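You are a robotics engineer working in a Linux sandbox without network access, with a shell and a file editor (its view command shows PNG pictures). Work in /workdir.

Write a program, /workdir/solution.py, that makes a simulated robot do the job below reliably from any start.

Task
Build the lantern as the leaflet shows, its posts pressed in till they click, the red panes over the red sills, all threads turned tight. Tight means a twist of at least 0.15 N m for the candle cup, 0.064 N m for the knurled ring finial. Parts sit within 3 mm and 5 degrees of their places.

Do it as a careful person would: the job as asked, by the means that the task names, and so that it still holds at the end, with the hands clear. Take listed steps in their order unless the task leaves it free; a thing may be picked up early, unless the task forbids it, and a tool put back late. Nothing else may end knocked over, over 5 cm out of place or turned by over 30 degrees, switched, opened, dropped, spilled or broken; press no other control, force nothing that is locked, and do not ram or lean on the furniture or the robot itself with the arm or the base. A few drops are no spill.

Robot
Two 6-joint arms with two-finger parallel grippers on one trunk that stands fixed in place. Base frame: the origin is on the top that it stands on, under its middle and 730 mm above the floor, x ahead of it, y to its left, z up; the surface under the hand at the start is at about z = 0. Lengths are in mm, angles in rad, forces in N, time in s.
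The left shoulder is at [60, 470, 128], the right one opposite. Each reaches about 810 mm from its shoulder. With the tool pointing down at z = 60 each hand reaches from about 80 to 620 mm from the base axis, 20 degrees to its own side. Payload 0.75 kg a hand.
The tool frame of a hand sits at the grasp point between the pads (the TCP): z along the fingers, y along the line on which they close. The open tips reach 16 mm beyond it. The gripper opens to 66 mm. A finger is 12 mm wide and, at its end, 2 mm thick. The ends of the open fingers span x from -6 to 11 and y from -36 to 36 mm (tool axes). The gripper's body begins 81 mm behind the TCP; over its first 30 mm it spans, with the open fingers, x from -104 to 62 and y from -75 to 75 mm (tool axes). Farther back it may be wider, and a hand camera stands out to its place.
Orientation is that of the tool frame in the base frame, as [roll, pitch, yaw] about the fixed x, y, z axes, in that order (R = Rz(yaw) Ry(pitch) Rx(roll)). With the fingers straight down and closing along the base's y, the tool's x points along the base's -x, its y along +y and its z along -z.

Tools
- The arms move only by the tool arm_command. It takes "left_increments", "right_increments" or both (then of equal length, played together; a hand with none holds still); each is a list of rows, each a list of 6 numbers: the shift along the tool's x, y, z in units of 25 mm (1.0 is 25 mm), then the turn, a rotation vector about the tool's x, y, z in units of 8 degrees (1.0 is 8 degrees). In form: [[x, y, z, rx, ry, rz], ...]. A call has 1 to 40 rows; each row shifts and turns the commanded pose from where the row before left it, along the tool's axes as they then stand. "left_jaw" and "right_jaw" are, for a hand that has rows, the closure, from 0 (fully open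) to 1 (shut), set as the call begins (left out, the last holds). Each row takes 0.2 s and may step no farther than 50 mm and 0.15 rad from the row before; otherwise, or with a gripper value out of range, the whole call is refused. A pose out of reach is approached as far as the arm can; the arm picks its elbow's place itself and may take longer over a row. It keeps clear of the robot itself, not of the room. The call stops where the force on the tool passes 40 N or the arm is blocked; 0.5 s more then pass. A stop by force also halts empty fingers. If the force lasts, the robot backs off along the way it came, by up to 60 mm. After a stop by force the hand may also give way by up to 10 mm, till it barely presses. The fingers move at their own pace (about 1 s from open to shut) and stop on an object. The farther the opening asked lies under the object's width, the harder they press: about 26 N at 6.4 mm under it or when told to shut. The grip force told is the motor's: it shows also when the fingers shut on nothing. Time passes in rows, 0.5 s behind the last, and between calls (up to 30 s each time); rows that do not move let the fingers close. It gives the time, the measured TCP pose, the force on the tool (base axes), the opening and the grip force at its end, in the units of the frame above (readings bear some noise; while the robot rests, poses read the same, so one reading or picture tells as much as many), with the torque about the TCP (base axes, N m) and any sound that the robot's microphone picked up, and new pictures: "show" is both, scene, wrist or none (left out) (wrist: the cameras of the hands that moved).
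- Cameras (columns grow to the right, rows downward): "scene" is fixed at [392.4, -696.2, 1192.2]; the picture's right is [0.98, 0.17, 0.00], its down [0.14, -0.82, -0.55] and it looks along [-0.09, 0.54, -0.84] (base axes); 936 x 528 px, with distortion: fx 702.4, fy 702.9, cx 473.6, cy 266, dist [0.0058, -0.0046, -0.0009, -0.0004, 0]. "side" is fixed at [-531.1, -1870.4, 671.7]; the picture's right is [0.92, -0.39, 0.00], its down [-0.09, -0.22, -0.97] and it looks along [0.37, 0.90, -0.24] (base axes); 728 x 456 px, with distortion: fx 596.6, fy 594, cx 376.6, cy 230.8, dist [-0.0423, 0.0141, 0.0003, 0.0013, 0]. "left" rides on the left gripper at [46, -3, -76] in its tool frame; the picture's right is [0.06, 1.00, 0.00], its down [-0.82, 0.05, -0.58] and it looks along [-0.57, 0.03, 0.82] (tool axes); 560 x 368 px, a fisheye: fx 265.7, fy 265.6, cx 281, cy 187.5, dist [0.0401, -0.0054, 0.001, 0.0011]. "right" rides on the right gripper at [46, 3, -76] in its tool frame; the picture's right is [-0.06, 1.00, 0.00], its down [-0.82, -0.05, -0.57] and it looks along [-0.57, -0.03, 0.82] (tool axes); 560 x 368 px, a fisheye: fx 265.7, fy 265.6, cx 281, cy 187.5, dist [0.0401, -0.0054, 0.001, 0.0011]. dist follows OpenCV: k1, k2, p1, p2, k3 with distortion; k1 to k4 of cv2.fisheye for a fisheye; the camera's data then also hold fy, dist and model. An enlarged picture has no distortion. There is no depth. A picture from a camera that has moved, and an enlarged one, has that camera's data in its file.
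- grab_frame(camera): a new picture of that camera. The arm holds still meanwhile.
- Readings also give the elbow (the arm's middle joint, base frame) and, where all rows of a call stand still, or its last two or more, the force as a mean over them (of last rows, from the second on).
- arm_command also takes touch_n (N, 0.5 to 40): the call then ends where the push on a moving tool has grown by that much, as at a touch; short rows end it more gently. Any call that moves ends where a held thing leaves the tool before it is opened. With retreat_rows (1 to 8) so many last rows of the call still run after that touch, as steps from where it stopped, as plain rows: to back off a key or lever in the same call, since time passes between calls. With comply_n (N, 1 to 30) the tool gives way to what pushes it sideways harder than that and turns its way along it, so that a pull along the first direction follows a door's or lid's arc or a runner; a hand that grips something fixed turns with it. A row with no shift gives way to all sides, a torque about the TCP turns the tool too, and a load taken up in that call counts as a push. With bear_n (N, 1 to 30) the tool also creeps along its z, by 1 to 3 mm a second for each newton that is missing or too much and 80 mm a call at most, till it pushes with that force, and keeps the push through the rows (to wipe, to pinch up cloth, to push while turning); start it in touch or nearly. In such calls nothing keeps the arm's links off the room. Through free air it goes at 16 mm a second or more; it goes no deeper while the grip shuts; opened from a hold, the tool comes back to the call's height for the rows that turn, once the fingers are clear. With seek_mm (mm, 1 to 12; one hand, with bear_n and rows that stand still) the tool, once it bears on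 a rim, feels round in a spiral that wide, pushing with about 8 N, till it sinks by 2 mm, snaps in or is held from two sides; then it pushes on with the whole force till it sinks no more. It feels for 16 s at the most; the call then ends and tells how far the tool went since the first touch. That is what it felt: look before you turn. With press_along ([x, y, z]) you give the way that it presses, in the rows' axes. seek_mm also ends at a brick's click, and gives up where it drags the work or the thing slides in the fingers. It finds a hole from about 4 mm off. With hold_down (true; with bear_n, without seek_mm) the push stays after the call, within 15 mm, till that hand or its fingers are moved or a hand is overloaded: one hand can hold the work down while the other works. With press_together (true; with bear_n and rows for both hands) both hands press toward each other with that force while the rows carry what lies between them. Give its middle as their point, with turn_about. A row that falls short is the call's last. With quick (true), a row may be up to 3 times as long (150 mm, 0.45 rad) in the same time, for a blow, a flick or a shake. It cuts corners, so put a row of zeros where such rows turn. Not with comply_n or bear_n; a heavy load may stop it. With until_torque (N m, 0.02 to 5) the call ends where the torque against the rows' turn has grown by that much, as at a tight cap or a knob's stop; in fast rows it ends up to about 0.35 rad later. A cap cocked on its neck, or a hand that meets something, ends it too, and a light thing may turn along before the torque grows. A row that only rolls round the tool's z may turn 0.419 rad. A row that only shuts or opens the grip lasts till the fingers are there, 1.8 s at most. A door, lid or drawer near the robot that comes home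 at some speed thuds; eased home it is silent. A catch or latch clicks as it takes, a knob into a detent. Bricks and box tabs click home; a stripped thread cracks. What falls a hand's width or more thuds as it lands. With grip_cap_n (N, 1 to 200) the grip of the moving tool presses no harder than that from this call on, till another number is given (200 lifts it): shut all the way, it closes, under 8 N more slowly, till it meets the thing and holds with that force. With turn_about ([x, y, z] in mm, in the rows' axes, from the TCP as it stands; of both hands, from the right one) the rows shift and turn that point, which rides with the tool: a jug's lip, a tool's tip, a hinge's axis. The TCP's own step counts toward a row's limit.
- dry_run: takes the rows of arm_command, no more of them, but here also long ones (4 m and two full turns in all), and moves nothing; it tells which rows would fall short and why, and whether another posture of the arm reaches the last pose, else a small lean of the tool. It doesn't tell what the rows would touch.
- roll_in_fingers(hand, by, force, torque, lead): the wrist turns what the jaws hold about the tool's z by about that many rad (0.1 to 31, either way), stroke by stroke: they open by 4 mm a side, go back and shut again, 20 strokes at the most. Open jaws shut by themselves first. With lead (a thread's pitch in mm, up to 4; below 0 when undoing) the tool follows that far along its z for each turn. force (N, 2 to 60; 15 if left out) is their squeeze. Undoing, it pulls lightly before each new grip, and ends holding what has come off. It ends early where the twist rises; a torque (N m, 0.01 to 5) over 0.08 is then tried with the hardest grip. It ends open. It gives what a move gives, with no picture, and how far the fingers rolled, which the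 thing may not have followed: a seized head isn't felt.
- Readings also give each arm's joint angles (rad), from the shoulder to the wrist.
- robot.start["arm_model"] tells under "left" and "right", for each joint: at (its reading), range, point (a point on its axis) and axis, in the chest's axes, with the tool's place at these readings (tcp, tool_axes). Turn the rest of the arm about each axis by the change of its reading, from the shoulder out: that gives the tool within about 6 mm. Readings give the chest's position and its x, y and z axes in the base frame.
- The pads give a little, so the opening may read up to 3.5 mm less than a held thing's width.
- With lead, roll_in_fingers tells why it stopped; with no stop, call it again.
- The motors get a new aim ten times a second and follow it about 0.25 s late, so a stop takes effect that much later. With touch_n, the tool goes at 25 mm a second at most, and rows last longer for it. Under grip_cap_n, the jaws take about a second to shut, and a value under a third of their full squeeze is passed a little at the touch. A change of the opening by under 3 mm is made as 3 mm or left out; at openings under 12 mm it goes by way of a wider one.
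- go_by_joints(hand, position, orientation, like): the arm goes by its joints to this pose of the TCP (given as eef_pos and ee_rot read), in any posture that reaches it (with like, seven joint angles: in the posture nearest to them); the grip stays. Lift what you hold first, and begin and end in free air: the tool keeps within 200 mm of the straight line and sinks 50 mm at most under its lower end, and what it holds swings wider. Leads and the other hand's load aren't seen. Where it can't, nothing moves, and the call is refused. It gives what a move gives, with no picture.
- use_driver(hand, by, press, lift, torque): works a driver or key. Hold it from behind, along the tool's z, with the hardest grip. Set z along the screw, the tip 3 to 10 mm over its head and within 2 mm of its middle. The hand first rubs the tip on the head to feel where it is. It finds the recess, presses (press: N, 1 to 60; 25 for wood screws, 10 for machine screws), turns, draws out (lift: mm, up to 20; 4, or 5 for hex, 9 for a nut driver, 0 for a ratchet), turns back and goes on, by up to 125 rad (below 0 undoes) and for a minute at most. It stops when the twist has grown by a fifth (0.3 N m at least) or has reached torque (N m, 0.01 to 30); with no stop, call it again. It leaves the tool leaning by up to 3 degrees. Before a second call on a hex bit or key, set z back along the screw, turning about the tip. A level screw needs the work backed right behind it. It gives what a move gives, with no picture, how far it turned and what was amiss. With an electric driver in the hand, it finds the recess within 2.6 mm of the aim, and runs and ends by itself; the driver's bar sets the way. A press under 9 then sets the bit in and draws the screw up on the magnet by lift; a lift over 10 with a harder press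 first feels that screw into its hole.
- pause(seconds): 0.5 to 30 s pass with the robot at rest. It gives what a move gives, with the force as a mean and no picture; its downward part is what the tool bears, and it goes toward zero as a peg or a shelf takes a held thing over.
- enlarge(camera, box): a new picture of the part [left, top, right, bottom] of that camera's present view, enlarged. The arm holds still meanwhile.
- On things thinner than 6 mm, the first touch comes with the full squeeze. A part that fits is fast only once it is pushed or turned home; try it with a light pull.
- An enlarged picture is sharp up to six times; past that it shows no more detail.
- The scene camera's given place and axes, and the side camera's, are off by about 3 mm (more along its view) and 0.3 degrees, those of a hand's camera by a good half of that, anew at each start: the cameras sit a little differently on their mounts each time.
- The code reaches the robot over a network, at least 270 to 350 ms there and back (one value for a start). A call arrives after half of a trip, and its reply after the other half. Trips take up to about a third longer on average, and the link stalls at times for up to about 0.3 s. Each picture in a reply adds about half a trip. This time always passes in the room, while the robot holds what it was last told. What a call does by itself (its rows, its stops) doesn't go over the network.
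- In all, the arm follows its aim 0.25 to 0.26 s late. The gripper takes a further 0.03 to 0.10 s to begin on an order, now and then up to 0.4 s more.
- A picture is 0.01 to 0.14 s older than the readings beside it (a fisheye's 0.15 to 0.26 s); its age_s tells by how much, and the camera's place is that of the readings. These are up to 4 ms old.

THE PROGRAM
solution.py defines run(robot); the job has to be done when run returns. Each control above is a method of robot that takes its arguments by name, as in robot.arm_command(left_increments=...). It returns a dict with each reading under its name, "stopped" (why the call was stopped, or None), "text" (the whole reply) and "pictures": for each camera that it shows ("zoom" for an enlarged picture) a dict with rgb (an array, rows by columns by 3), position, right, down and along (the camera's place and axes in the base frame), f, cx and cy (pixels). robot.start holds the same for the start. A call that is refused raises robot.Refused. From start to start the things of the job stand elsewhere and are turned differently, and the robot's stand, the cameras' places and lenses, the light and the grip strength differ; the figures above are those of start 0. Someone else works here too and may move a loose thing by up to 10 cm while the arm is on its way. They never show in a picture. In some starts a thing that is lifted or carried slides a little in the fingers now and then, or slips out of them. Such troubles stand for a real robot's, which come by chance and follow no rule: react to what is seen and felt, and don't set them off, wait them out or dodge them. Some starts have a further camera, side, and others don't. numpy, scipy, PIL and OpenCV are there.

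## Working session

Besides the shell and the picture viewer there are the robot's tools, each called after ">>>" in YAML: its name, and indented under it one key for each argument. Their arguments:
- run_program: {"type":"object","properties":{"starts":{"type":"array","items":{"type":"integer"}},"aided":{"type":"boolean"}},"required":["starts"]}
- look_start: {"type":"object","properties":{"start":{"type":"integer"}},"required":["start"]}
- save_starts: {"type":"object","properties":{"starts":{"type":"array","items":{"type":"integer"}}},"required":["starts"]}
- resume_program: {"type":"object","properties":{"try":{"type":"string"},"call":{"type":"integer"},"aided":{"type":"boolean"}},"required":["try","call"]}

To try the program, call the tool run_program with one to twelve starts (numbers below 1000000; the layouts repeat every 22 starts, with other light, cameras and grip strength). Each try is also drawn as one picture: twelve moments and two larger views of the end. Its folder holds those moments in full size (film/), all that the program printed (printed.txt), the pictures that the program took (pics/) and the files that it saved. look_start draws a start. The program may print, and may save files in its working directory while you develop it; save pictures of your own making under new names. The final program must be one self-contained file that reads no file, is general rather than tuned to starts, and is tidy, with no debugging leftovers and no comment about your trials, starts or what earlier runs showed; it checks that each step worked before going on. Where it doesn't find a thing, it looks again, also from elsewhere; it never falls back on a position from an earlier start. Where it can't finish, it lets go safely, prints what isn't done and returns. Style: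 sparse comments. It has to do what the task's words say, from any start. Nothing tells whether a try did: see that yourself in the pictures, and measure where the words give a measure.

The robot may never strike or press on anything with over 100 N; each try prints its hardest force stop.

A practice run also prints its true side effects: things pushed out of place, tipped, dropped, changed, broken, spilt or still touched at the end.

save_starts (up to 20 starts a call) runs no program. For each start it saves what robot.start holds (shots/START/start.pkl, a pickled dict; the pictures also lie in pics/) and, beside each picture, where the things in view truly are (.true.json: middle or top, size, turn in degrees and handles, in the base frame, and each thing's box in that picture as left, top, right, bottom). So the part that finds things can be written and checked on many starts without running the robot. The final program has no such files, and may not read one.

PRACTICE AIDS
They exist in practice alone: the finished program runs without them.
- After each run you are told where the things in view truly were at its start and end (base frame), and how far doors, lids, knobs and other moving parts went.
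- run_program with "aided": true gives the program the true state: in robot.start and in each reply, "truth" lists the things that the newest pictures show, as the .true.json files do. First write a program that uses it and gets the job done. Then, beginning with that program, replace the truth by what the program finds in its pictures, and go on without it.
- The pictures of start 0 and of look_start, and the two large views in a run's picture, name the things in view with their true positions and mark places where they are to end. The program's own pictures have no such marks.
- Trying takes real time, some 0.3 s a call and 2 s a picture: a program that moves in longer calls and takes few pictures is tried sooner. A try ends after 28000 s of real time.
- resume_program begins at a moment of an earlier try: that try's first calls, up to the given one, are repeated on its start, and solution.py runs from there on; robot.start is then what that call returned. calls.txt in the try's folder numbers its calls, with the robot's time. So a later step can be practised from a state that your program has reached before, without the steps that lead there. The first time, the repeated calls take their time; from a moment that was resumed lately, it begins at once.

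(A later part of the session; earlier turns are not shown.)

```bash
cd /workdir && cat src/i_hands.py src/f_kinds.py
```

```text
# ---------------------------------------------------------------- taking and placing

STANDOFF, LIFT, HOVER, THIN = 45.0, 24.0, 14.0, 5.0
GAPES = 18, 13, 8
SLIP = np.array([2.5, 1, 2.5, 0.015, 0.045, 0.015])


def spare(width, more=GAPES[0]):
    return min(width + more, JAW)


class Seat:
    """Where a part belongs on its carrier, in any of some poses.

    Coming down, the part meets it at height depth, is caught below height entry, and is let go at height drop or lower."""

    def __init__(self, carrier, local, depth=0.0, entry=0.0, width=20.0, within=1.0, drop=0.0, threaded=False):
        self.carrier, self.local, self.width, self.within = carrier, local, width, within
        self.depth, self.entry, self.drop, self.rise = depth, entry, drop, depth + HOVER - drop
        self.final, self.threaded, self.part, self.tight = carrier.placed, threaded, None, False

    @property
    def poses(self):
        return self.carrier.T @ self.local

    def mouth(self, more=0.0):
        """Points round the place where the part goes in."""
        r = self.width + more
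        return self.poses[0][:3, 3] + np.vstack([polygon(r, 6, self.depth + z) for z in (1 - 0.4 * more, 0.5 * r + 10)])

    def error(self, T):
        """How far pose T is from the nearest of the seat's; a round part may be turned any way."""
        errors = gap(self.poses, T)
        return errors[norm(errors[:, 3:]).argmin()] * [1, 1, 1, 1, 1, len(self.local) <= 6]

    def nearest(self, T):
        return moved(T, -self.error(T))

    def has_caught(self, T):
        error = self.error(T)
        return error[2] < self.entry and norm(error[:2]) < 4 and norm(error[3:]) < 8 * DEG


class Hands(Finder):
    def lantern(self):
        return [t for t in self.things if t.placed]

    def stations(self, arm, tools, rise, slack=0.0):
        """Joint angles for coming in along the fingers, gripping and lifting, and how awkward they are."""
        Q = arm.solve(np.stack([tools @ shift(-EZ * d) for d in (STANDOFF, STANDOFF / 2, 0)]
                               + [shift(EZ * h) @ tools for h in (rise / 2, rise)], -3))
        smooth = np.abs(np.diff(Q, axis=-2)).max((-1, -2)) < 0.7
        return Q, np.where(smooth, strain(Q, slack).max(-1), np.inf)

    def best_turn(self, arm, thing, tools, width, rise, least=0.5, slack=0.0):
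        (Q, bounds), opening = self.stations(arm, tools, rise, slack), spare(width, GAPES[-1])

        def price(i):
            room = self.clearance(arm, Q[i, 2], opening, [thing], [], False)[0]
            if room > least:
                room = min(room, self.clearance(arm, Q[i], opening, [thing], [], False).min())
            return bounds[i] + 30 / (room - least + 2) if room > least else np.inf
        return cheapest(bounds, price)

    def gape(self, arm, Q, thing, width):
        """The opening that leaves the fingers most room, between a thing and what lies round it."""
        def room(opening):
            return min((opening - width) / 2, self.clearance(arm, Q, opening, [thing], [], False).min() + 4)
        return max((spare(width, more) for more in GAPES), key=lambda opening: room(opening) + 0.05 * opening)

    def plan(self, thing, seat, most=UNFIT):
        """The cost of the arm and grip that best serve a thing both where it lies and at a seat, and that choice."""
        kind, choices = thing.kind, []
        lowered = shift(EZ * seat.drop) @ seat.poses
        for arm in self.arms:
            for G, width, cost in kind.grips:
                cost = cost if seat.final else min(0.3 * cost, 2)
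                if cost < UNFIT:
                    ends = (thing.T @ kind.turns @ G, width, thing.sunk + LIFT), (lowered @ G, width, seat.rise)
                    bound = cost + sum(self.stations(arm, e[0], e[2])[1].min() for e in ends)
                    choices.append([bound, cost, arm, G, width, ends])

        def price(i):
            _, cost, arm, G, width, ends = choices[i]
            there, turn = self.best_turn(arm, thing, *ends[0])
            choices[i][3] = None if turn is None else kind.turns[turn] @ G
            return np.inf if turn is None else cost + there + self.best_turn(arm, thing, *ends[1])[0]

        cost, best = cheapest([c[0] for c in choices], price, most)
        return cost, best is not None and choices[best][2:5]

    def refit(self, thing, view, sigma, shape=None):
        return Fit(view, [(shape or thing.shape, thing.T)], shift(thing.centre), sigma, models(self.standing([thing])))

    def approach(self, thing, arm, G, width):
        """Brings the open fingers close before a thing, measuring it on the way."""
        Q = self.stations(arm, thing.T @ G, thing.sunk + LIFT)[0]
        self.make_way(arm, Q)
        self.travel(arm, Q[0], jaw=self.gape(arm, Q[:3], thing, width))
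        thing.firm = False
        for back, sigma in ((STANDOFF, 4), (18, 1.5)):
            if back < STANDOFF:
                arm.slide(thing.T @ G @ shift(-EZ * back))
            fit = self.refit(thing, self.look(arm), sigma * np.array([1, 1, 0.7, 0.01, 0.01, 0.02]))
            if not fit.sound and (width > THIN or fit.score < 0.5):
                thing.lose()
                raise Trouble('the %s is not where it was' % thing.name)
            thing.T = fit.T
            if norm(gap(arm.tool(), thing.T @ G @ shift(-EZ * back))[:3]) > 4:
                arm.slide(thing.T @ G @ shift(-EZ * back))

    def take(self, thing, arm, G, width):
        self.approach(thing, arm, G, width)
        arm.slide(thing.T @ G, pace=6)
        arm.settle(thing.T @ G, within=(1.5, 1.5, 1.5 * DEG), tries=3)
        arm.grip(0)
        if abs(arm.opening - width + 1.5) > 4 or arm.opening < 0.3:
            thing.lose()
            raise Trouble('the fingers missed the %s' % thing.name)
        board = self.things[0]
        thing.home = Seat(board, inv(board.T) @ thing.T @ thing.kind.turns, thing.sunk, thing.sunk - 3, 30)
        miss = gap(np.eye(4), inv(thing.T @ G @ shift(PAD)) @ arm.tool() @ shift(PAD)) * [1, 0, 1, 0, 1, 0]
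        arm.held, arm.hold, arm.least_opening = thing, inv(G @ motion(shift(PAD), miss)), max(arm.opening - 5, 0.3)
        arm.first_hold = arm.hold
        arm.slide(shift(EZ * (thing.sunk + LIFT)) @ arm.tool(), pace=8)
        self.inspect(arm)

    def slip(self, arm, share=1.0):
        """The covariance of a slip in the fingers, along the held thing's axes."""
        return carry(share * SLIP, shift(PAD), arm.hold)

    def gauge(self, arm, view, noise):
        """Corrects the held thing's pose by a picture that may be off by noise; tells whether it was seen."""
        arm.hold_doubt = arm.hold_doubt + arm.held.kind.spin
        others, T, doubt = models(self.standing([arm.held])), arm.held.T, arm.hold_doubt + noise
        fit = fit_widely(view, [(arm.held.shape, T)], T, doubt, doubt + self.slip(arm, 3), others, 0.75)
        if fit.sound:
            gain = np.eye(6) - noise @ fit.prior
            arm.hold = arm.hold @ motion(np.eye(4), gain @ fit.x)
            arm.hold_doubt = gain @ noise + gain @ fit.cov @ gain.T
        return fit.sound

    def inspect(self, arm, marks=None):
        """Measures the held thing afresh in the hand's own picture, unless that shows only its edge."""
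        view, arm.hold_doubt = self.look(arm, marks=marks), self.slip(arm)
        if arm.opening > THIN:
            self.gauge(arm, view, covariance(np.repeat([0.3, 0.003], 3)))
        arm.hold_doubt += carry(2 * view.cov, np.eye(4), arm.tool() @ arm.hold) + covariance(np.repeat([1, 0.005], 3))

    def watch(self, arm, seat):
        """Measures the held thing from the other hand, which goes round to a side that settles what is in doubt."""
        other, T, shun = self.other(arm), arm.tool() @ arm.hold, []
        arm.hold_doubt += covariance(np.repeat([0.25, 0.002], 3))
        doubt = T[:3, :3] @ arm.hold_doubt[:3, :3] @ T[:3, :3].T / (0.7 * seat.within) ** 2
        Q = self.stations(arm, shift(EZ * seat.drop) @ seat.nearest(T) @ inv(arm.hold), seat.rise)[0]
        company = [part for q in (arm.q, *Q[::2]) for part in arm.bulk(q)]
        for attempt in range(3):
            self.vantage(other, seat.mouth(), 190 + seat.width, 30 * DEG, company, shun, doubt)
            view = self.look(other, seat.mouth(35), seat.final and self.lantern())
            shun.append(view.T[:3, 3])
            sight, skew = pose(pointing(T[:3, 3] - shun[-1]), T[:3, 3]), 0.8 / seat.width
            if view.placed and self.gauge(arm, view, carry([0.25, 0.25, 4, skew, skew, 0.002], sight, T)):
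                return arm.tool() @ arm.hold
        raise Trouble('the %s cannot be seen at its place' % arm.held.name)

    def bring(self, arm, seat):
        """Takes the held thing over its seat; gives the pose chosen for it."""
        tools = shift(EZ * seat.drop) @ seat.poses @ inv(arm.hold)
        turn = self.best_turn(arm, arm.held, tools, arm.opening, seat.rise, -2, 0.1)[1]
        if turn is None:
            raise Trouble('the %s cannot be put in as it is held' % arm.held.name)
        Q = self.stations(arm, tools[turn], seat.rise)[0]
        self.make_way(arm, Q)
        self.travel(arm, Q[-1])
        return seat.poses[turn]

    def line_up(self, arm, seat, point):
        """Steers the held thing, by eye, to just over a point that is given from its seat."""
        self.inspect(arm, seat.final and self.lantern())
        for attempt in range(9):
            T, before, lax = self.watch(arm, seat), arm.q, max(attempt / 3, 1)
            if seat.threaded and seat.has_caught(T):
                return
            error, fall = seat.error(T) - np.r_[point, 0, 0, 0], arm.jacobian(arm.hold[:3, 3])[:, 1]
            aside = norm(error[:2] - fall[:2] / fall[2] * error[2])
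            if aside > lax * seat.within or not 1 < error[2] < 8 or norm(error[3:]) > lax * 1.2 * DEG:
                if error[2] < 0.5:
                    arm.slide(shift(EZ * (5 - error[2])) @ arm.tool(), pace=6)
                goal = shift(point) @ seat.nearest(T) @ inv(arm.hold)
                if error[2] > 10 or aside > 8:
                    arm.slide(shift(EZ * 6) @ goal, pace=6)
                arm.settle(goal, arm.hold[:3, 3], above=4, within=(0.6 * seat.within, 1.8, 0.7 * DEG))
            if arm.q is before and np.linalg.eigvalsh(arm.hold_doubt[:3, :3])[-1] < (lax * seat.within) ** 2:
                return
        raise Trouble('the %s cannot be lined up' % arm.held.name)

    def enters(self, arm, seat):
        """Dips the thing that has been lined up, and tells whether its seat has taken it."""
        funnel = seat.depth - seat.entry
        for excess, tolerance in ((2.5 + 0.35 * funnel, np.inf), (4, seat.within + 0.15 * funnel)):
            error = seat.error(arm.tool() @ arm.hold)
            if error[2] > seat.entry - 0.3 and norm(error[:2]) < tolerance:
                arm.dip(error[2] - seat.entry + excess)
        arm.hold_doubt += self.slip(arm, 0.3)
        T = self.watch(arm, seat)
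        if seat.has_caught(T) and seat.entry > 40:
            arm.slide(shift(EZ * (seat.entry - 22)) @ seat.nearest(T) @ inv(arm.hold), pace=5, free=False)
            arm.hold_doubt += self.slip(arm, 0.3)
            T = shift(EZ * 12) @ self.watch(arm, seat)
        return seat.has_caught(T)

    def insert(self, arm, seat):
        """Starts the held thing into its seat; where it sticks, it is raised and tried a little to one side."""
        self.bring(arm, seat)
        for attempt in range(6):
            self.line_up(arm, seat, polar(min(0.4 * attempt, 1.2), 2.4 * attempt, seat.depth))
            hovering = arm.tool()
            with suppress(Trouble):
                if self.enters(arm, seat):
                    return
            arm.slide(hovering, pace=6, free=False)
        raise Trouble('the %s does not go in' % arm.held.name)

    def lower(self, arm, seat):
        """Guides a thing that has entered its seat down, as far as the fingers have room."""
        T = arm.tool() @ arm.hold
        heights = np.linspace(seat.error(T)[2], 0.5, 30)
        tools = shift(EZ * heights[:, None]) @ seat.nearest(T) @ inv(arm.hold)
        room = self.clearance(arm, arm.solve(tools), spare(arm.opening), laden=False)
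        last = np.cumprod((room > 2.5) | (heights >= min(seat.drop, heights[0])) | (not seat.drop)).sum() - 1
        if heights[0] - heights[last] > 1.5:
            arm.slide(tools[last], pace=5, free=False)

    def release(self, arm):
        thing = arm.held
        thing.T, thing.sunk, arm.held = arm.tool() @ arm.hold, 0.0, None
        return thing

    def let_go(self, arm, seat):
        seat.part = self.release(arm)
        seat.part.sunk = seat.depth
        arm.grip(self.gape(arm, arm.q, seat.part, arm.opening))

    def withdraw(self, arm):
        ends = arm.tool() @ shift(np.outer(np.arange(5, STANDOFF + 1, 5), -EZ))
        arm.slide(ends[max(np.cumprod(within_limits(arm.solve(ends), 0.08)).sum() - 1, 0)])

    def set_down(self, arm, seat):
        if seat.depth:
            self.insert(arm, seat)
            self.lower(arm, seat)
        else:
            goal = self.bring(arm, seat)
            for height, pace in ((6, 6), (0, 3)):
                self.inspect(arm)
                arm.slide(shift(EZ * height) @ goal @ inv(arm.hold), pace)
            arm.settle(goal @ inv(arm.hold), within=(2, 1, 2 * DEG), tries=2)
        self.let_go(arm, seat)
        self.withdraw(arm)

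    def plan_among(self, things, *job):
        """The plan for a time when these things will be standing."""
        present, self.things = self.things, things
        result = self.plan(*job)
        self.things = present
        return result

    def roomy_spots(self, thing, coming=()):
        spots = grid(np.arange(120, 500, 30), np.arange(-420, 450, 30), [30])
        solids = [(shape, T) for shape, T in self.screens([thing]) + models(coming) if shape not in (ROOM, BOARD)]
        room = np.min([shape.distance(apply(inv(T), spots), 200) for shape, T in solids], 0)
        rim = polygon(norm(thing.shape.high - thing.shape.middle) + 10, 8)
        level = np.ptp([self.ground(spots + step) for step in rim], axis=0) == 0
        return spots[np.argsort(norm(spots - [200, 0, 0]) / 8 - np.minimum(room, 110) * level)[:4]]

    def stop_at(self, thing, at, ways):
        board, poses = self.things[0], [self.lying_way(thing, R, at, self.ground(at)) @ thing.kind.turns for R in ways]
        return Seat(board, inv(board.T) @ np.vstack(poses))

    def lay_out(self, thing, seat, coming=()):
        """Lays a thing down in a roomy place, so that it can be taken in a grip that serves its seat."""
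        T, best = thing.T, (UNFIT, None, None)
        for at in self.roomy_spots(thing, coming):
            for R in thing.kind.lies:
                stop = self.stop_at(thing, at, [R])
                thing.T = stop.poses[0]
                later, choice = self.plan_among([*self.things, *coming], thing, seat, best[0])
                thing.T = T
                if choice:
                    first, choice = self.plan(thing, stop, best[0] - later)
                    best = (first + later, choice, stop) if choice else best
            if best[1]:
                self.take(thing, *best[1])
                return self.set_down(best[1][0], best[2])
        raise Trouble('no way to grip the %s' % thing.name)

    def put_aside(self, arm):
        """Puts the held thing back where it came from, or else on any free spot."""
        thing = arm.held
        for stop in [thing.home] + [self.stop_at(thing, at, thing.kind.lies) for at in self.roomy_spots(thing)]:
            with suppress(Trouble):
                return self.set_down(arm, stop)
            self.free(arm)
            if not arm.held:
                return

    def free(self, arm):
        """After a mishap: finds out whether the hand still holds its part, and backs an empty one away."""
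        if arm.held:
            with suppress(Trouble):
                arm.grip(0)
            arm.least_opening = max(arm.opening - 5, 0.3)
            if arm.opening < 0.3:
                self.release(arm).lose()
            elif arm.opening < THIN:
                arm.hold = arm.first_hold
        if not arm.held and (arm.opening < JAW - 1 or self.clearance(arm, arm.q)[0] < 12):
            with suppress(Trouble):
                arm.grip(spare(arm.opening))
                self.withdraw(arm)


# ---------------------------------------------------------------- how each kind of part is gripped

UNFIT = 100.0


class Kind:
    """A kind of part: the ways, (tilt, spin about its own axis), in which it may be laid down, and others in which it may lie.

    grips: (width, yaws, contacts, cost), where cost(lean, contact) rates a grip for placing; spin: how far it may roll."""

    def __init__(self, shape, turns, safe, likely, *grips, spin=0.0):
        def ways(tilts, step):
            return [rz(yaw * DEG) @ rx(tilt * DEG) @ rz(roll * DEG) for tilt, roll in tilts
                    for yaw in range(0, 360 if tilt % 180 else 360 // turns, step)]

        self.spin = covariance(spin * np.eye(6)[5])
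        self.shape, self.turns, self.grips = shape, pose(rz(around(turns))), []
        self.lies, self.rests = ways(safe, 45), ways(safe + likely, 15)
        for width, yaws, contacts, cost in grips:
            for yaw, lean in grid(yaws, range(-170, 181, 10)):
                for contact in contacts:
                    G = pose(down(yaw * DEG, lean * DEG), contact) @ shift(-PAD)
                    P, half = apply(inv(G), shape.points), EY * (width / 2 + 1)
                    if PALM.distance(P, 9).min() > 6 and min(FINGERS[0].distance(P - half, 9).min(),
                                                             FINGERS[1].distance(P + half, 9).min()) > 0:
                        self.grips.append((G, width, cost(lean, contact)))


def prefer(value, best, low, high, rate):
    return rate * abs(value - best) if low <= value <= high else UNFIT


def on_axis(*heights):
    return [(0, 0, z) for z in heights]


POSTS = Kind(POST, 6, [(90, 0)], [(0, 0), (80, 0), (100, 0)],
             (18.4, [30], on_axis(102, 80, 56, 32),
              lambda lean, at: prefer(lean, 20, 0, 60, 0.1) + prefer(at[2], 102, 50, 110, 0.05)))
PANES = Kind(PANE, 2, [(90, 90)], [(0, 0), (78, 90)],
             (2, [90], [(0, y, z) for y in (-12, 0, 12) for z in (91, 50, 15)],
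              lambda lean, at: prefer(lean, 10, -60, 60, 0.03) + prefer(at[2], 91, 80, 100, 0) + abs(at[1]) / 12),
             (58, [0], on_axis(90, 50, 15),
              lambda lean, at: 9 + prefer(lean, 20, -60, 70, 0.03) + prefer(at[2], 90, 80, 100, 0)))
CUPS = Kind(CUP, 24, [(0, 0), (48, 0)], [(180, 0)],
            (44.4, [0], on_axis(22), lambda lean, at: prefer(lean, 10, -40, 50, 0.05)))
CANDLES = Kind(CANDLE, 24, [(0, 0), (90, 0)], [(180, 0)],
               (36, [0], on_axis(32, 12), lambda lean, at: prefer(lean, 20, -60, 70, 0.04) + prefer(at[2], 32, 30, 40, 0)))
RINGS = Kind(RING, 6, [(0, 0)], [],
             (11.35, [0], [(0, side * SILL_CIRCLE, 6.5) for side in (1, -1)], lambda lean, at: prefer(lean, 10, -40, 50, 0.05)))
DOMES = Kind(DOME, 6, [(0, 0)], [(8, 0)],
             (23.8, [0, 20, 40], on_axis(77), lambda lean, at: prefer(lean, 25, -30, 80, 0.04)))
FINIALS = Kind(FINIAL, 2, [(0, 0), (104, 0), (97, 35), (97, -35)], [(88, 90)],
               (24.2, range(0, 180, 15), on_axis(8), lambda lean, at: prefer(lean, 45, -30, 95, 0.03)),
               (28.4, [90], [(0, y, 28) for y in (-2, 2)], lambda lean, at: UNFIT), spin=0.3)
```

```bash
cd /workdir && cat src/g_bench.py src/h_find.py
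```

```text
# ---------------------------------------------------------------- the bench: what stands where, and ways round it

FAR, UNSEEN_HEIGHT = 45.0, 135.0
ROOM = blocks_shape(500, ((-900, 900), (-900, 900), (-80, -BOARD_TOP)), ((400, 500), (-900, 900), (-20, 1000)),
                    ((315, 400), (-900, 310), (290, 400)), ((-900, 900), (580, 680), (-20, 1000)),
                    ((-900, -192), (536, 600), (332, 384)),
                    [(x, y, z) for x, z in ((176, -10), (325, 262), (380, 262), (380, -10)) for y in (-235, 235)])
MAST = blocks_shape(500, np.vstack([polygon(58, 8), polygon(58, 8, 110), polygon(40, 8, 700, at=(-60, 0, 0))]))
PEDESTAL = blocks_shape(500, np.vstack([polygon(108, 8, z) for z in (0, 20)]), ((-205, -70), (-50, 50), (0, 70)),
                        np.vstack([polygon(66, 8, z) for z in (0, 165)]))
# Balls (x, y, z, r) on a hand and at its arm's foot, which the robot keeps apart by its own readings.
HAND_GUARD, FOOT_GUARD = (np.vstack([balls, np.multiply(balls, [1, -1, 1, 1])]) for balls in (
    [(0, 34, -30, 42), (-3, 34, -83, 58), (42, 13, -120, 46), (-84, 41, -123, 17)], [(36, 24, 54, 65), (-19, 31, 57, 72)]))
SIGHT = polar(1, -17 * DEG)[[1, 2, 0]]


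class Thing:
    """firm: it may serve as a landmark; sunk: how deep it stands in a rack; last: where it was lost; home: where it was taken."""

    def __init__(self, name, shape, T=None, kind=None, firm=False, sunk=0.0):
        self.name, self.shape, self.T, self.kind, self.firm, self.sunk = name, shape, T, kind, firm, sunk
        self.placed, self.last, self.home = False, None, None

    def lose(self):
        self.T, self.last, self.firm = None, self.centre, False

    @property
    def figure(self):
        """Its shape without what depends on how far it has been screwed."""
        return KNURL if self.shape is FINIAL else self.shape

    @property
    def centre(self):
        return apply(self.T, self.shape.middle)

    @property
    def corners(self):
        return apply(self.T, self.shape.corners)


def kit_at(T):
    """The board with the things that have set places on it."""
    things = [Thing('board', BOARD, T, firm=True), Thing('base', BASE, T @ pose(rz(30 * DEG)), firm=True)]
    things += [Thing('post', POST, T @ pose(rz(30 * DEG), (x, y, 0)), POSTS, True, POST_RACK[4]) for x, y in POST_HOLES]
    return things + [Thing('pane', PANE, T @ pose(ry(-1.5 * DEG), (x, y, 0)), PANES, False, PANE_RACK[4]) for x, y in PANE_SLOTS]


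def models(things):
    return [(t.shape, t.T) for t in things]


def find_kit(view):
    """Where the board lies."""
    starts = shift(grid((300, 400), (-70, 40, 150), [BOARD_TOP]))
    fits = [Fit(view, models(kit_at(T)), T, (40, 40, 3, 0.004, 0.004, 0.12), effort=0) for T in starts]
    T = max(fits, key=lambda fit: fit.score).T
    return Fit(view, models(kit_at(T)), T, (6, 6, 5, 0.005, 0.005, 0.015)).T


def fit_widely(view, things, frame, sigma, wider, others, enough):
    """A fit within sigma or, if that is poor and this clearly better, one within a wider spread."""
    fit = Fit(view, things, frame, sigma, others)
    if fit.count > 15 and fit.score < enough:
        wide = Fit(view, things, frame, wider, others)
        return wide if wide.proof > 0.35 and wide.score + wide.proof > fit.score + fit.proof + 0.12 else fit
    return fit


def strain(Q, slack=0.0):
    """How awkward each posture is; endless where it passes the joints' limits by more than slack."""
    room = np.minimum(Q - JOINT_LOW, JOINT_HIGH - Q)
    cost = 30 * (np.maximum(0.3 - room, 0) ** 2).sum(-1) + 0.6 * Q[..., 3] ** 2 + 0.3 * Q[..., 5] ** 2
    return np.where(room.min(-1) > -slack, cost, np.inf)


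def cheapest(bounds, price, most=np.inf):
    """The lowest price and its index; prices are dear to work out, and none lies under its bound."""
    best = most, None
    for i in np.argsort(bounds):
        if bounds[i] >= best[0]:
            break
        cost = price(i)
        best = (cost, i) if cost < best[0] else best
    return best


def arc(a, b):
    return norm((b - a) * [400, 500, 350, 120, 200, 80])


class Bench:
    def __init__(self, robot):
        self.robot, self.things, self.heard = robot, [], set()
        self.arms = [Arm(robot, name, self.heard) for name in ('left', 'right')]
        self.random = np.random.default_rng(0)

    def other(self, arm):
        return self.arms[arm is self.arms[0]]

    def free_arm(self, at):
        """The arm to look at a place with."""
        arm = self.arms[int(at[1] < 0)]
        return self.other(arm) if arm.held else arm

    def standing(self, but=()):
        """All things whose place is known; those in a hand go with it."""
        for arm in self.arms:
            if arm.held:
                arm.held.T = arm.tool() @ arm.hold
        return [t for t in self.things if t.T is not None and t not in but]

    # ------------------------------------------------------------ looking

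    def picture(self, arm, points=None):
        """A picture from a hand, enlarged round some points if they are given."""
        arm.lens.T = arm.tool() @ arm.camera_on_tool()
        if points is None:
            view = View(self.robot.grab_frame(camera=arm.name)['pictures'][arm.name])
        else:
            view = View(self.robot.enlarge(camera=arm.name, box=arm.lens.box(points))['pictures']['zoom'])
        view.T, view.arm = arm.lens.T, arm
        view.blockers = [(s, inv(view.T) @ T, 1.5) for s, T in arm.parts()[3:] + self.other(arm).parts()]
        return view

    def look(self, arm, points=None, marks=None):
        """A picture whose camera has been placed by the things that stand firm in it."""
        view = self.picture(arm, points)
        marks = marks or [t for t in self.standing() if t.firm]
        frame, spread, others = shift(arm.tool()[:3, 3]), 1.5 * arm.spread(), models(self.standing(marks))
        fit = fit_widely(view, models(marks), frame, spread, 2 * spread, others, 0.6 if points is None else 0.75)
        view.placed = fit.sound and fit.count > 40
        view.cov = carry(fit.cov if view.placed else spread, frame, np.eye(4))
        if view.placed:
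            view.T = inv(fit.M) @ view.T
            arm.learn(view.T, fit.info)
        return view

    def vantage(self, arm, points, distance=220, rise=60 * DEG, company=None, shun=(), doubt=np.eye(3)):
        """Takes a hand's camera to where it sees these points well, if it is not at such a place already.

        It avoids looking from the side of the places in shun, or along a direction in which doubt passes 1."""
        centre = points.mean(0)
        yaw, lean, far = grid(np.arange(-90, 91, 15) * DEG, np.arange(-60, 91, 15) * DEG, (0.85, 1, 1.25, 1.6)).T
        T = pose(down(yaw + heading(centre - arm.chain.shoulder), lean), centre)
        Q = np.vstack([arm.q, arm.solve(T @ shift(-arm.mount[:3, 3] - distance * far[:, None] * SIGHT))])
        eyes = apply(arm.tool(Q), arm.mount[:3, 3])
        sight = unit(centre - eyes)
        bounds = strain(Q) + 3 * np.abs(np.log(norm(centre - eyes) / distance)) + arc(arm.q, Q) / 400
        bounds += 10 * (np.arcsin(-sight[:, 2]) - rise) ** 2
        bounds += sum(8 * np.maximum(np.abs(sight @ unit(centre - eye)) - 0.6, 0) for eye in shun)
        bounds -= 3 * np.log(np.minimum((sight @ np.linalg.inv(doubt) * sight).sum(1), 1))
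        if any(t.T is None for t in self.things):
            bounds[arm.tool(Q)[:, 2, 3] < UNSEEN_HEIGHT] = np.inf
        bounds[0] += -1 if sight[0] @ arm.tool()[:3, :3] @ SIGHT > np.cos(13 * DEG) else np.inf
        screens = self.other(arm).parts() + models(t for t in self.standing() if norm(t.centre - centre) > 1)

        def price(i):
            if self.clearance(arm, Q[i], company=company).min() < (16 if i == 0 else 22):
                return np.inf
            hidden = [s.hides(apply(inv(U), eyes[i]), apply(inv(U), points), -1) for s, U in screens]
            return bounds[i] - 5 * np.log(1 - 0.98 * np.any(hidden, 0).mean())

        best = cheapest(bounds, price)[1]
        if best is None:
            raise Trouble('no place to look from')
        if best:
            self.travel(arm, Q[best], jaw=None if arm.held else JAW)

    # ------------------------------------------------------------ keeping clear

    def clearance(self, arm, Q, opening=None, but=(), company=None, laden=True):
        """The room round the arm at each set of joint angles; company stands in for the other arm."""
        Q, other = np.reshape(Q, (-1, 6)), self.other(arm)
        parts = arm.parts(Q, opening) + ([(arm.held.shape, arm.tool(Q) @ arm.hold)] if arm.held and laden else [])
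        P = np.concatenate([apply(T, shape.points) for shape, T in parts], 1)
        berth = np.repeat([12, 10, 5, 0, 0, 0][:len(parts)], [len(shape.points) for shape, T in parts])
        hand = berth < 10
        least = UPPER_ARM.distance(apply(inv(parts[0][1]), P[:, hand]).reshape(-1, 3), FAR).reshape(len(Q), -1).min(1)
        apart = norm(apply(inv(arm.foot) @ arm.chain.fk(Q), HAND_GUARD[:, :3])[:, :, None] - FOOT_GUARD[:, :3])
        least = np.minimum(least, 0.7 * (apart - HAND_GUARD[:, 3:] - FOOT_GUARD[:, 3]).min((1, 2)))
        obstacles = models(self.standing([*but, arm.held, other.held])) + [(ROOM, self.things[0].T), (MAST, np.eye(4))]
        obstacles += [(PEDESTAL, a.foot) for a in self.arms]
        for shape, T in obstacles + (other.bulk() if company is None else company):
            near = norm(P - apply(T, shape.middle)) < norm(shape.high - shape.middle) + FAR
            near &= hand | (shape is not PEDESTAL)
            if near.any():
                d = np.full(near.shape, 2 * FAR)
                d[near] = shape.distance(apply(inv(T), P[near]), FAR + 12)
                least = np.minimum(least, (d - berth).min(1))
        return np.minimum(least, FAR)

    def route(self, arm, goal, opening=None, margin=20):
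        """A path of joint angles from here to the goal that keeps clear of everything, or None."""
        ends = np.array([arm.q, goal])
        openings = {arm.opening, arm.opening if opening is None else opening}

        def room(Q):
            return np.min([self.clearance(arm, Q, o) for o in openings], 0)

        tips, tight = arm.tool(ends)[:, :3, 3], room(ends)

        def free(a, b):
            Q = np.linspace(a, b, int(arc(a, b) / 16) + 2)
            for part in (Q[2::5], Q):
                needed = (tight - 1.5 + 0.15 * norm(arm.tool(part)[:, None, :3, 3] - tips)).min(1)
                if len(part) and (room(part) < np.minimum(margin, needed)).any():
                    return False
            return True

        if free(*ends):
            return [goal]
        trees = [[[ends[0]]], [[ends[1]]]]
        for attempt in range(160):
            tree, rest = trees[attempt % 2], trees[1 - attempt % 2]
            branch = tree[self.random.integers(len(tree))] if attempt > 20 else tree[0]
            wide = min(1.0, attempt // 2 / 20)
            rise = shift(EZ * self.random.uniform(40, 110)) @ arm.tool(branch[-1])
            via = arm.solve(rise) + wide * self.random.normal(size=6) * [0.25, 0.15, 0.25, 0.2, 0.3, 0.4]
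            via = np.clip(via, JOINT_LOW, JOINT_HIGH)
            if free(branch[-1], via):
                tree.append(branch + [via])
                for other in sorted(rest, key=lambda b: arc(b[-1], via))[:3]:
                    if free(via, other[-1]):
                        path = tree[-1] + other[::-1]
                        return (path[::-1] if attempt % 2 else path)[1:]

    def travel(self, arm, goal, jaw=None, insist=True):
        """Takes an arm through free air to these joint angles; the other one makes way if it has to."""
        other = self.other(arm)
        arm.bias = np.eye(4)
        path = self.route(arm, goal, jaw)
        if path is None and insist:
            self.park(other)
            path = self.route(arm, goal, jaw) or self.route(arm, goal, jaw, 8)
        if path is None:
            raise Trouble('no clear way for the %s arm' % arm.name)
        arm.follow(path, jaw=jaw)

    def park(self, arm):
        at = np.array([350, np.sign(arm.chain.shoulder[1]) * 340, 270])
        goal = arm.solve(pose(down(heading(at - arm.chain.shoulder), 15 * DEG), at))
        if arc(arm.q, goal) > 40:
            self.travel(arm, goal, insist=False)

    def make_way(self, arm, Q):
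        """Parks the other arm if it is where this one is going to be."""
        other = self.other(arm)
        if self.clearance(other, other.q, company=[p for q in Q for p in arm.bulk(q)]).min() < 16:
            self.park(other)


# ---------------------------------------------------------------- finding loose parts

CELL = 90.0
CELLS = grid(np.arange(30, 650, CELL), np.arange(-585, 650, CELL), [18])
LOOKOUTS = np.array([(440, 420, 0), (250, 440, 0), (170, 290, 0), (200, 70, 0), (170, -120, 0), (190, -350, 0),
                     (420, -330, 0), (400, -60, 0), (400, 140, 0), (420, 560, 0), (300, -520, 0), (60, 100, 0)], float)


def slide_scores(view, shape, T, slides, spread):
    """How well a shape's outline fits, in its poorer directions above all, at each of many shifts."""
    size = norm(shape.high - shape.low) * view.scale(T[:3, 3])
    P, D, weight = outline(view, shape, T, (), max(3, size / 16), bare=True)
    uv, _, normal = normals(view, P, D)
    slant = heading(normal)
    slopes = np.array([view.project(P + e) - view.project(P - e) for e in (EX, EY)], np.float32) / 2
    u, v = np.moveaxis((uv + 0.5).astype(np.float32) + np.tensordot(slides[:, :2].astype(np.float32), slopes, 1), -1, 0)
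    u, v = np.clip(u, 0, view.size[0] - 1).astype(int), np.clip(v, 0, view.size[1] - 1).astype(int)
    met = edge_maps(view, spread)[np.round(slant * 8 / np.pi).astype(int) % 8, v, u] / 100
    sectors = weight[:, None] * np.cos(slant[:, None] - around(4) / 2) ** 8
    return np.sqrt(np.maximum(met @ (sectors / (sectors.sum(0) + 1)), 0)).mean(1) ** 2


class Finder(Bench):
    def ground(self, p):
        """The height of what a thing at p would lie on."""
        at, tiers = apply(inv(self.things[0].T), p)[..., :2], ((0, 0, *BOARD.high[:2], BOARD_TOP), POST_RACK, PANE_RACK)
        return sum(height * (np.abs(at - [x, y]) < [dx, dy]).all(-1) for x, y, dx, dy, height in tiers)

    def screens(self, but=()):
        """All known solids that may stand between a camera and the table."""
        fixed = [(ROOM, self.things[0].T), (MAST, np.eye(4))] + [(PEDESTAL, a.foot) for a in self.arms]
        return models(self.standing(but)) + fixed

    def in_sight(self, view, P, but=()):
        eye = view.T[:3, 3]
        seen = view.inside(view.project(P), 6) & (unit(P - eye) @ view.T[:3, 2] > 0.4) & (norm(P - eye) < 560)
        for shape, T in self.screens(but) + [(s, view.T @ U) for s, U, _ in view.blockers]:
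            if seen.any():
                seen[seen] = ~shape.hides(apply(inv(T), eye), apply(inv(T), P[seen]), 0)
        return seen

    def lying_way(self, thing, R, at, ground):
        """The pose in which a thing rests, turned by R, with its middle over a point."""
        return pose(R, np.r_[(at - R @ thing.shape.middle)[:2], ground - (thing.shape.corners @ R[2]).min()])

    def guesses(self, view, thing, places=CELLS, width=CELL):
        """Fits of a thing in a picture, within squares round some places; the best first."""
        shape, found = thing.shape, []
        size = norm(shape.high - shape.low)
        for at in places:
            step = max(size / 40, 2.2 / view.scale(at))
            slides = grid(*[np.arange(-width / 2, width / 2, step)] * 2, [0])
            slides = slides[self.in_sight(view, at + slides, [thing])]
            spread = next((s for s in (2.5, 4, 6) if step * view.scale(at) < s), 10)
            for ground in np.unique(self.ground(at + slides)):
                some = slides[self.ground(at + slides) == ground]
                for R in thing.kind.rests:
                    T = self.lying_way(thing, R, at, ground)
                    scores = slide_scores(view, shape, T, some, spread)
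                    found.append((scores.max(), shift(some[scores.argmax()]) @ T))
        fits, others = [], self.screens([thing])
        for _, T in sorted(found, key=lambda f: -f[0])[:60]:
            frame, cov = T @ shift(shape.middle), covariance((3, 3, 3, 0.1, 0.1, 0.12)) + thing.kind.spin
            if len(fits) < 12 and sum(norm(f.frame[:3, 3] - frame[:3, 3]) < size / 2 for f in fits) < 4:
                fits.append(Fit(view, [(shape, T)], frame, cov, others, effort=0))
        return sorted((f for f in fits if f.count > 15), key=lambda f: -f.proof)

    def closer(self, arm, thing, T):
        """The best fit of a thing near pose T in an enlarged picture."""
        at = apply(T, thing.shape.middle)
        view = self.picture(arm, at + np.vstack([1.3 * (apply(T, thing.shape.corners) - at), polygon(40, 8)]))
        return next(iter(self.guesses(view, thing, [at], 30)), None)

    def hunches(self, arm, view, thing):
        """Likely finds of a thing in a hand's picture that also stand up in enlarged ones."""
        tried, found = [], []
        for guess in self.guesses(view, thing):
            at = apply(guess.T, thing.shape.middle)
            if guess.proof > 0.33 and len(tried) < 2 and all(norm(at - p) > 20 for p in tried):
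                tried.append(at)
                fit = self.closer(arm, thing, guess.T)
                if fit and fit.proof > 0.4:
                    found.append((thing, fit))
        return found

    def confirm(self, arm, thing, hunch):
        """Accepts a find if it is borne out from another side."""
        corners = apply(hunch.T, thing.shape.corners)
        if any(t.kind and norm(t.centre - corners.mean(0)) < 25 for t in self.standing()):
            return
        self.vantage(arm, corners, 240, 55 * DEG, shun=[hunch.view.T[:3, 3]])
        self.look(arm)
        fit = self.closer(arm, thing, hunch.T)
        if fit and fit.proof > max(0.4, 0.94 - hunch.proof):
            thing.T, thing.sunk = fit.T, 0.0

    def search(self, things, near=None):
        """Looks over the table from one place after another till these things are found."""
        lookouts = LOOKOUTS if near is None else np.vstack([near * [1, 1, 0], LOOKOUTS[np.argsort(norm(LOOKOUTS - near))]])
        for rise in (75 * DEG, 50 * DEG):
            for at in lookouts:
                missing = [thing for thing in things if thing.T is None]
                if not missing:
                    return
                arm = self.free_arm(at)
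                with suppress(Trouble):
                    self.vantage(arm, polygon(60, 8, 20, at=at), 290, rise)
                    view = self.look(arm)
                    hunches = [hunch for thing in missing for hunch in self.hunches(arm, view, thing)]
                    for thing, hunch in sorted(hunches, key=lambda h: -h[1].proof):
                        if thing.T is None:
                            self.confirm(arm, thing, hunch)
```

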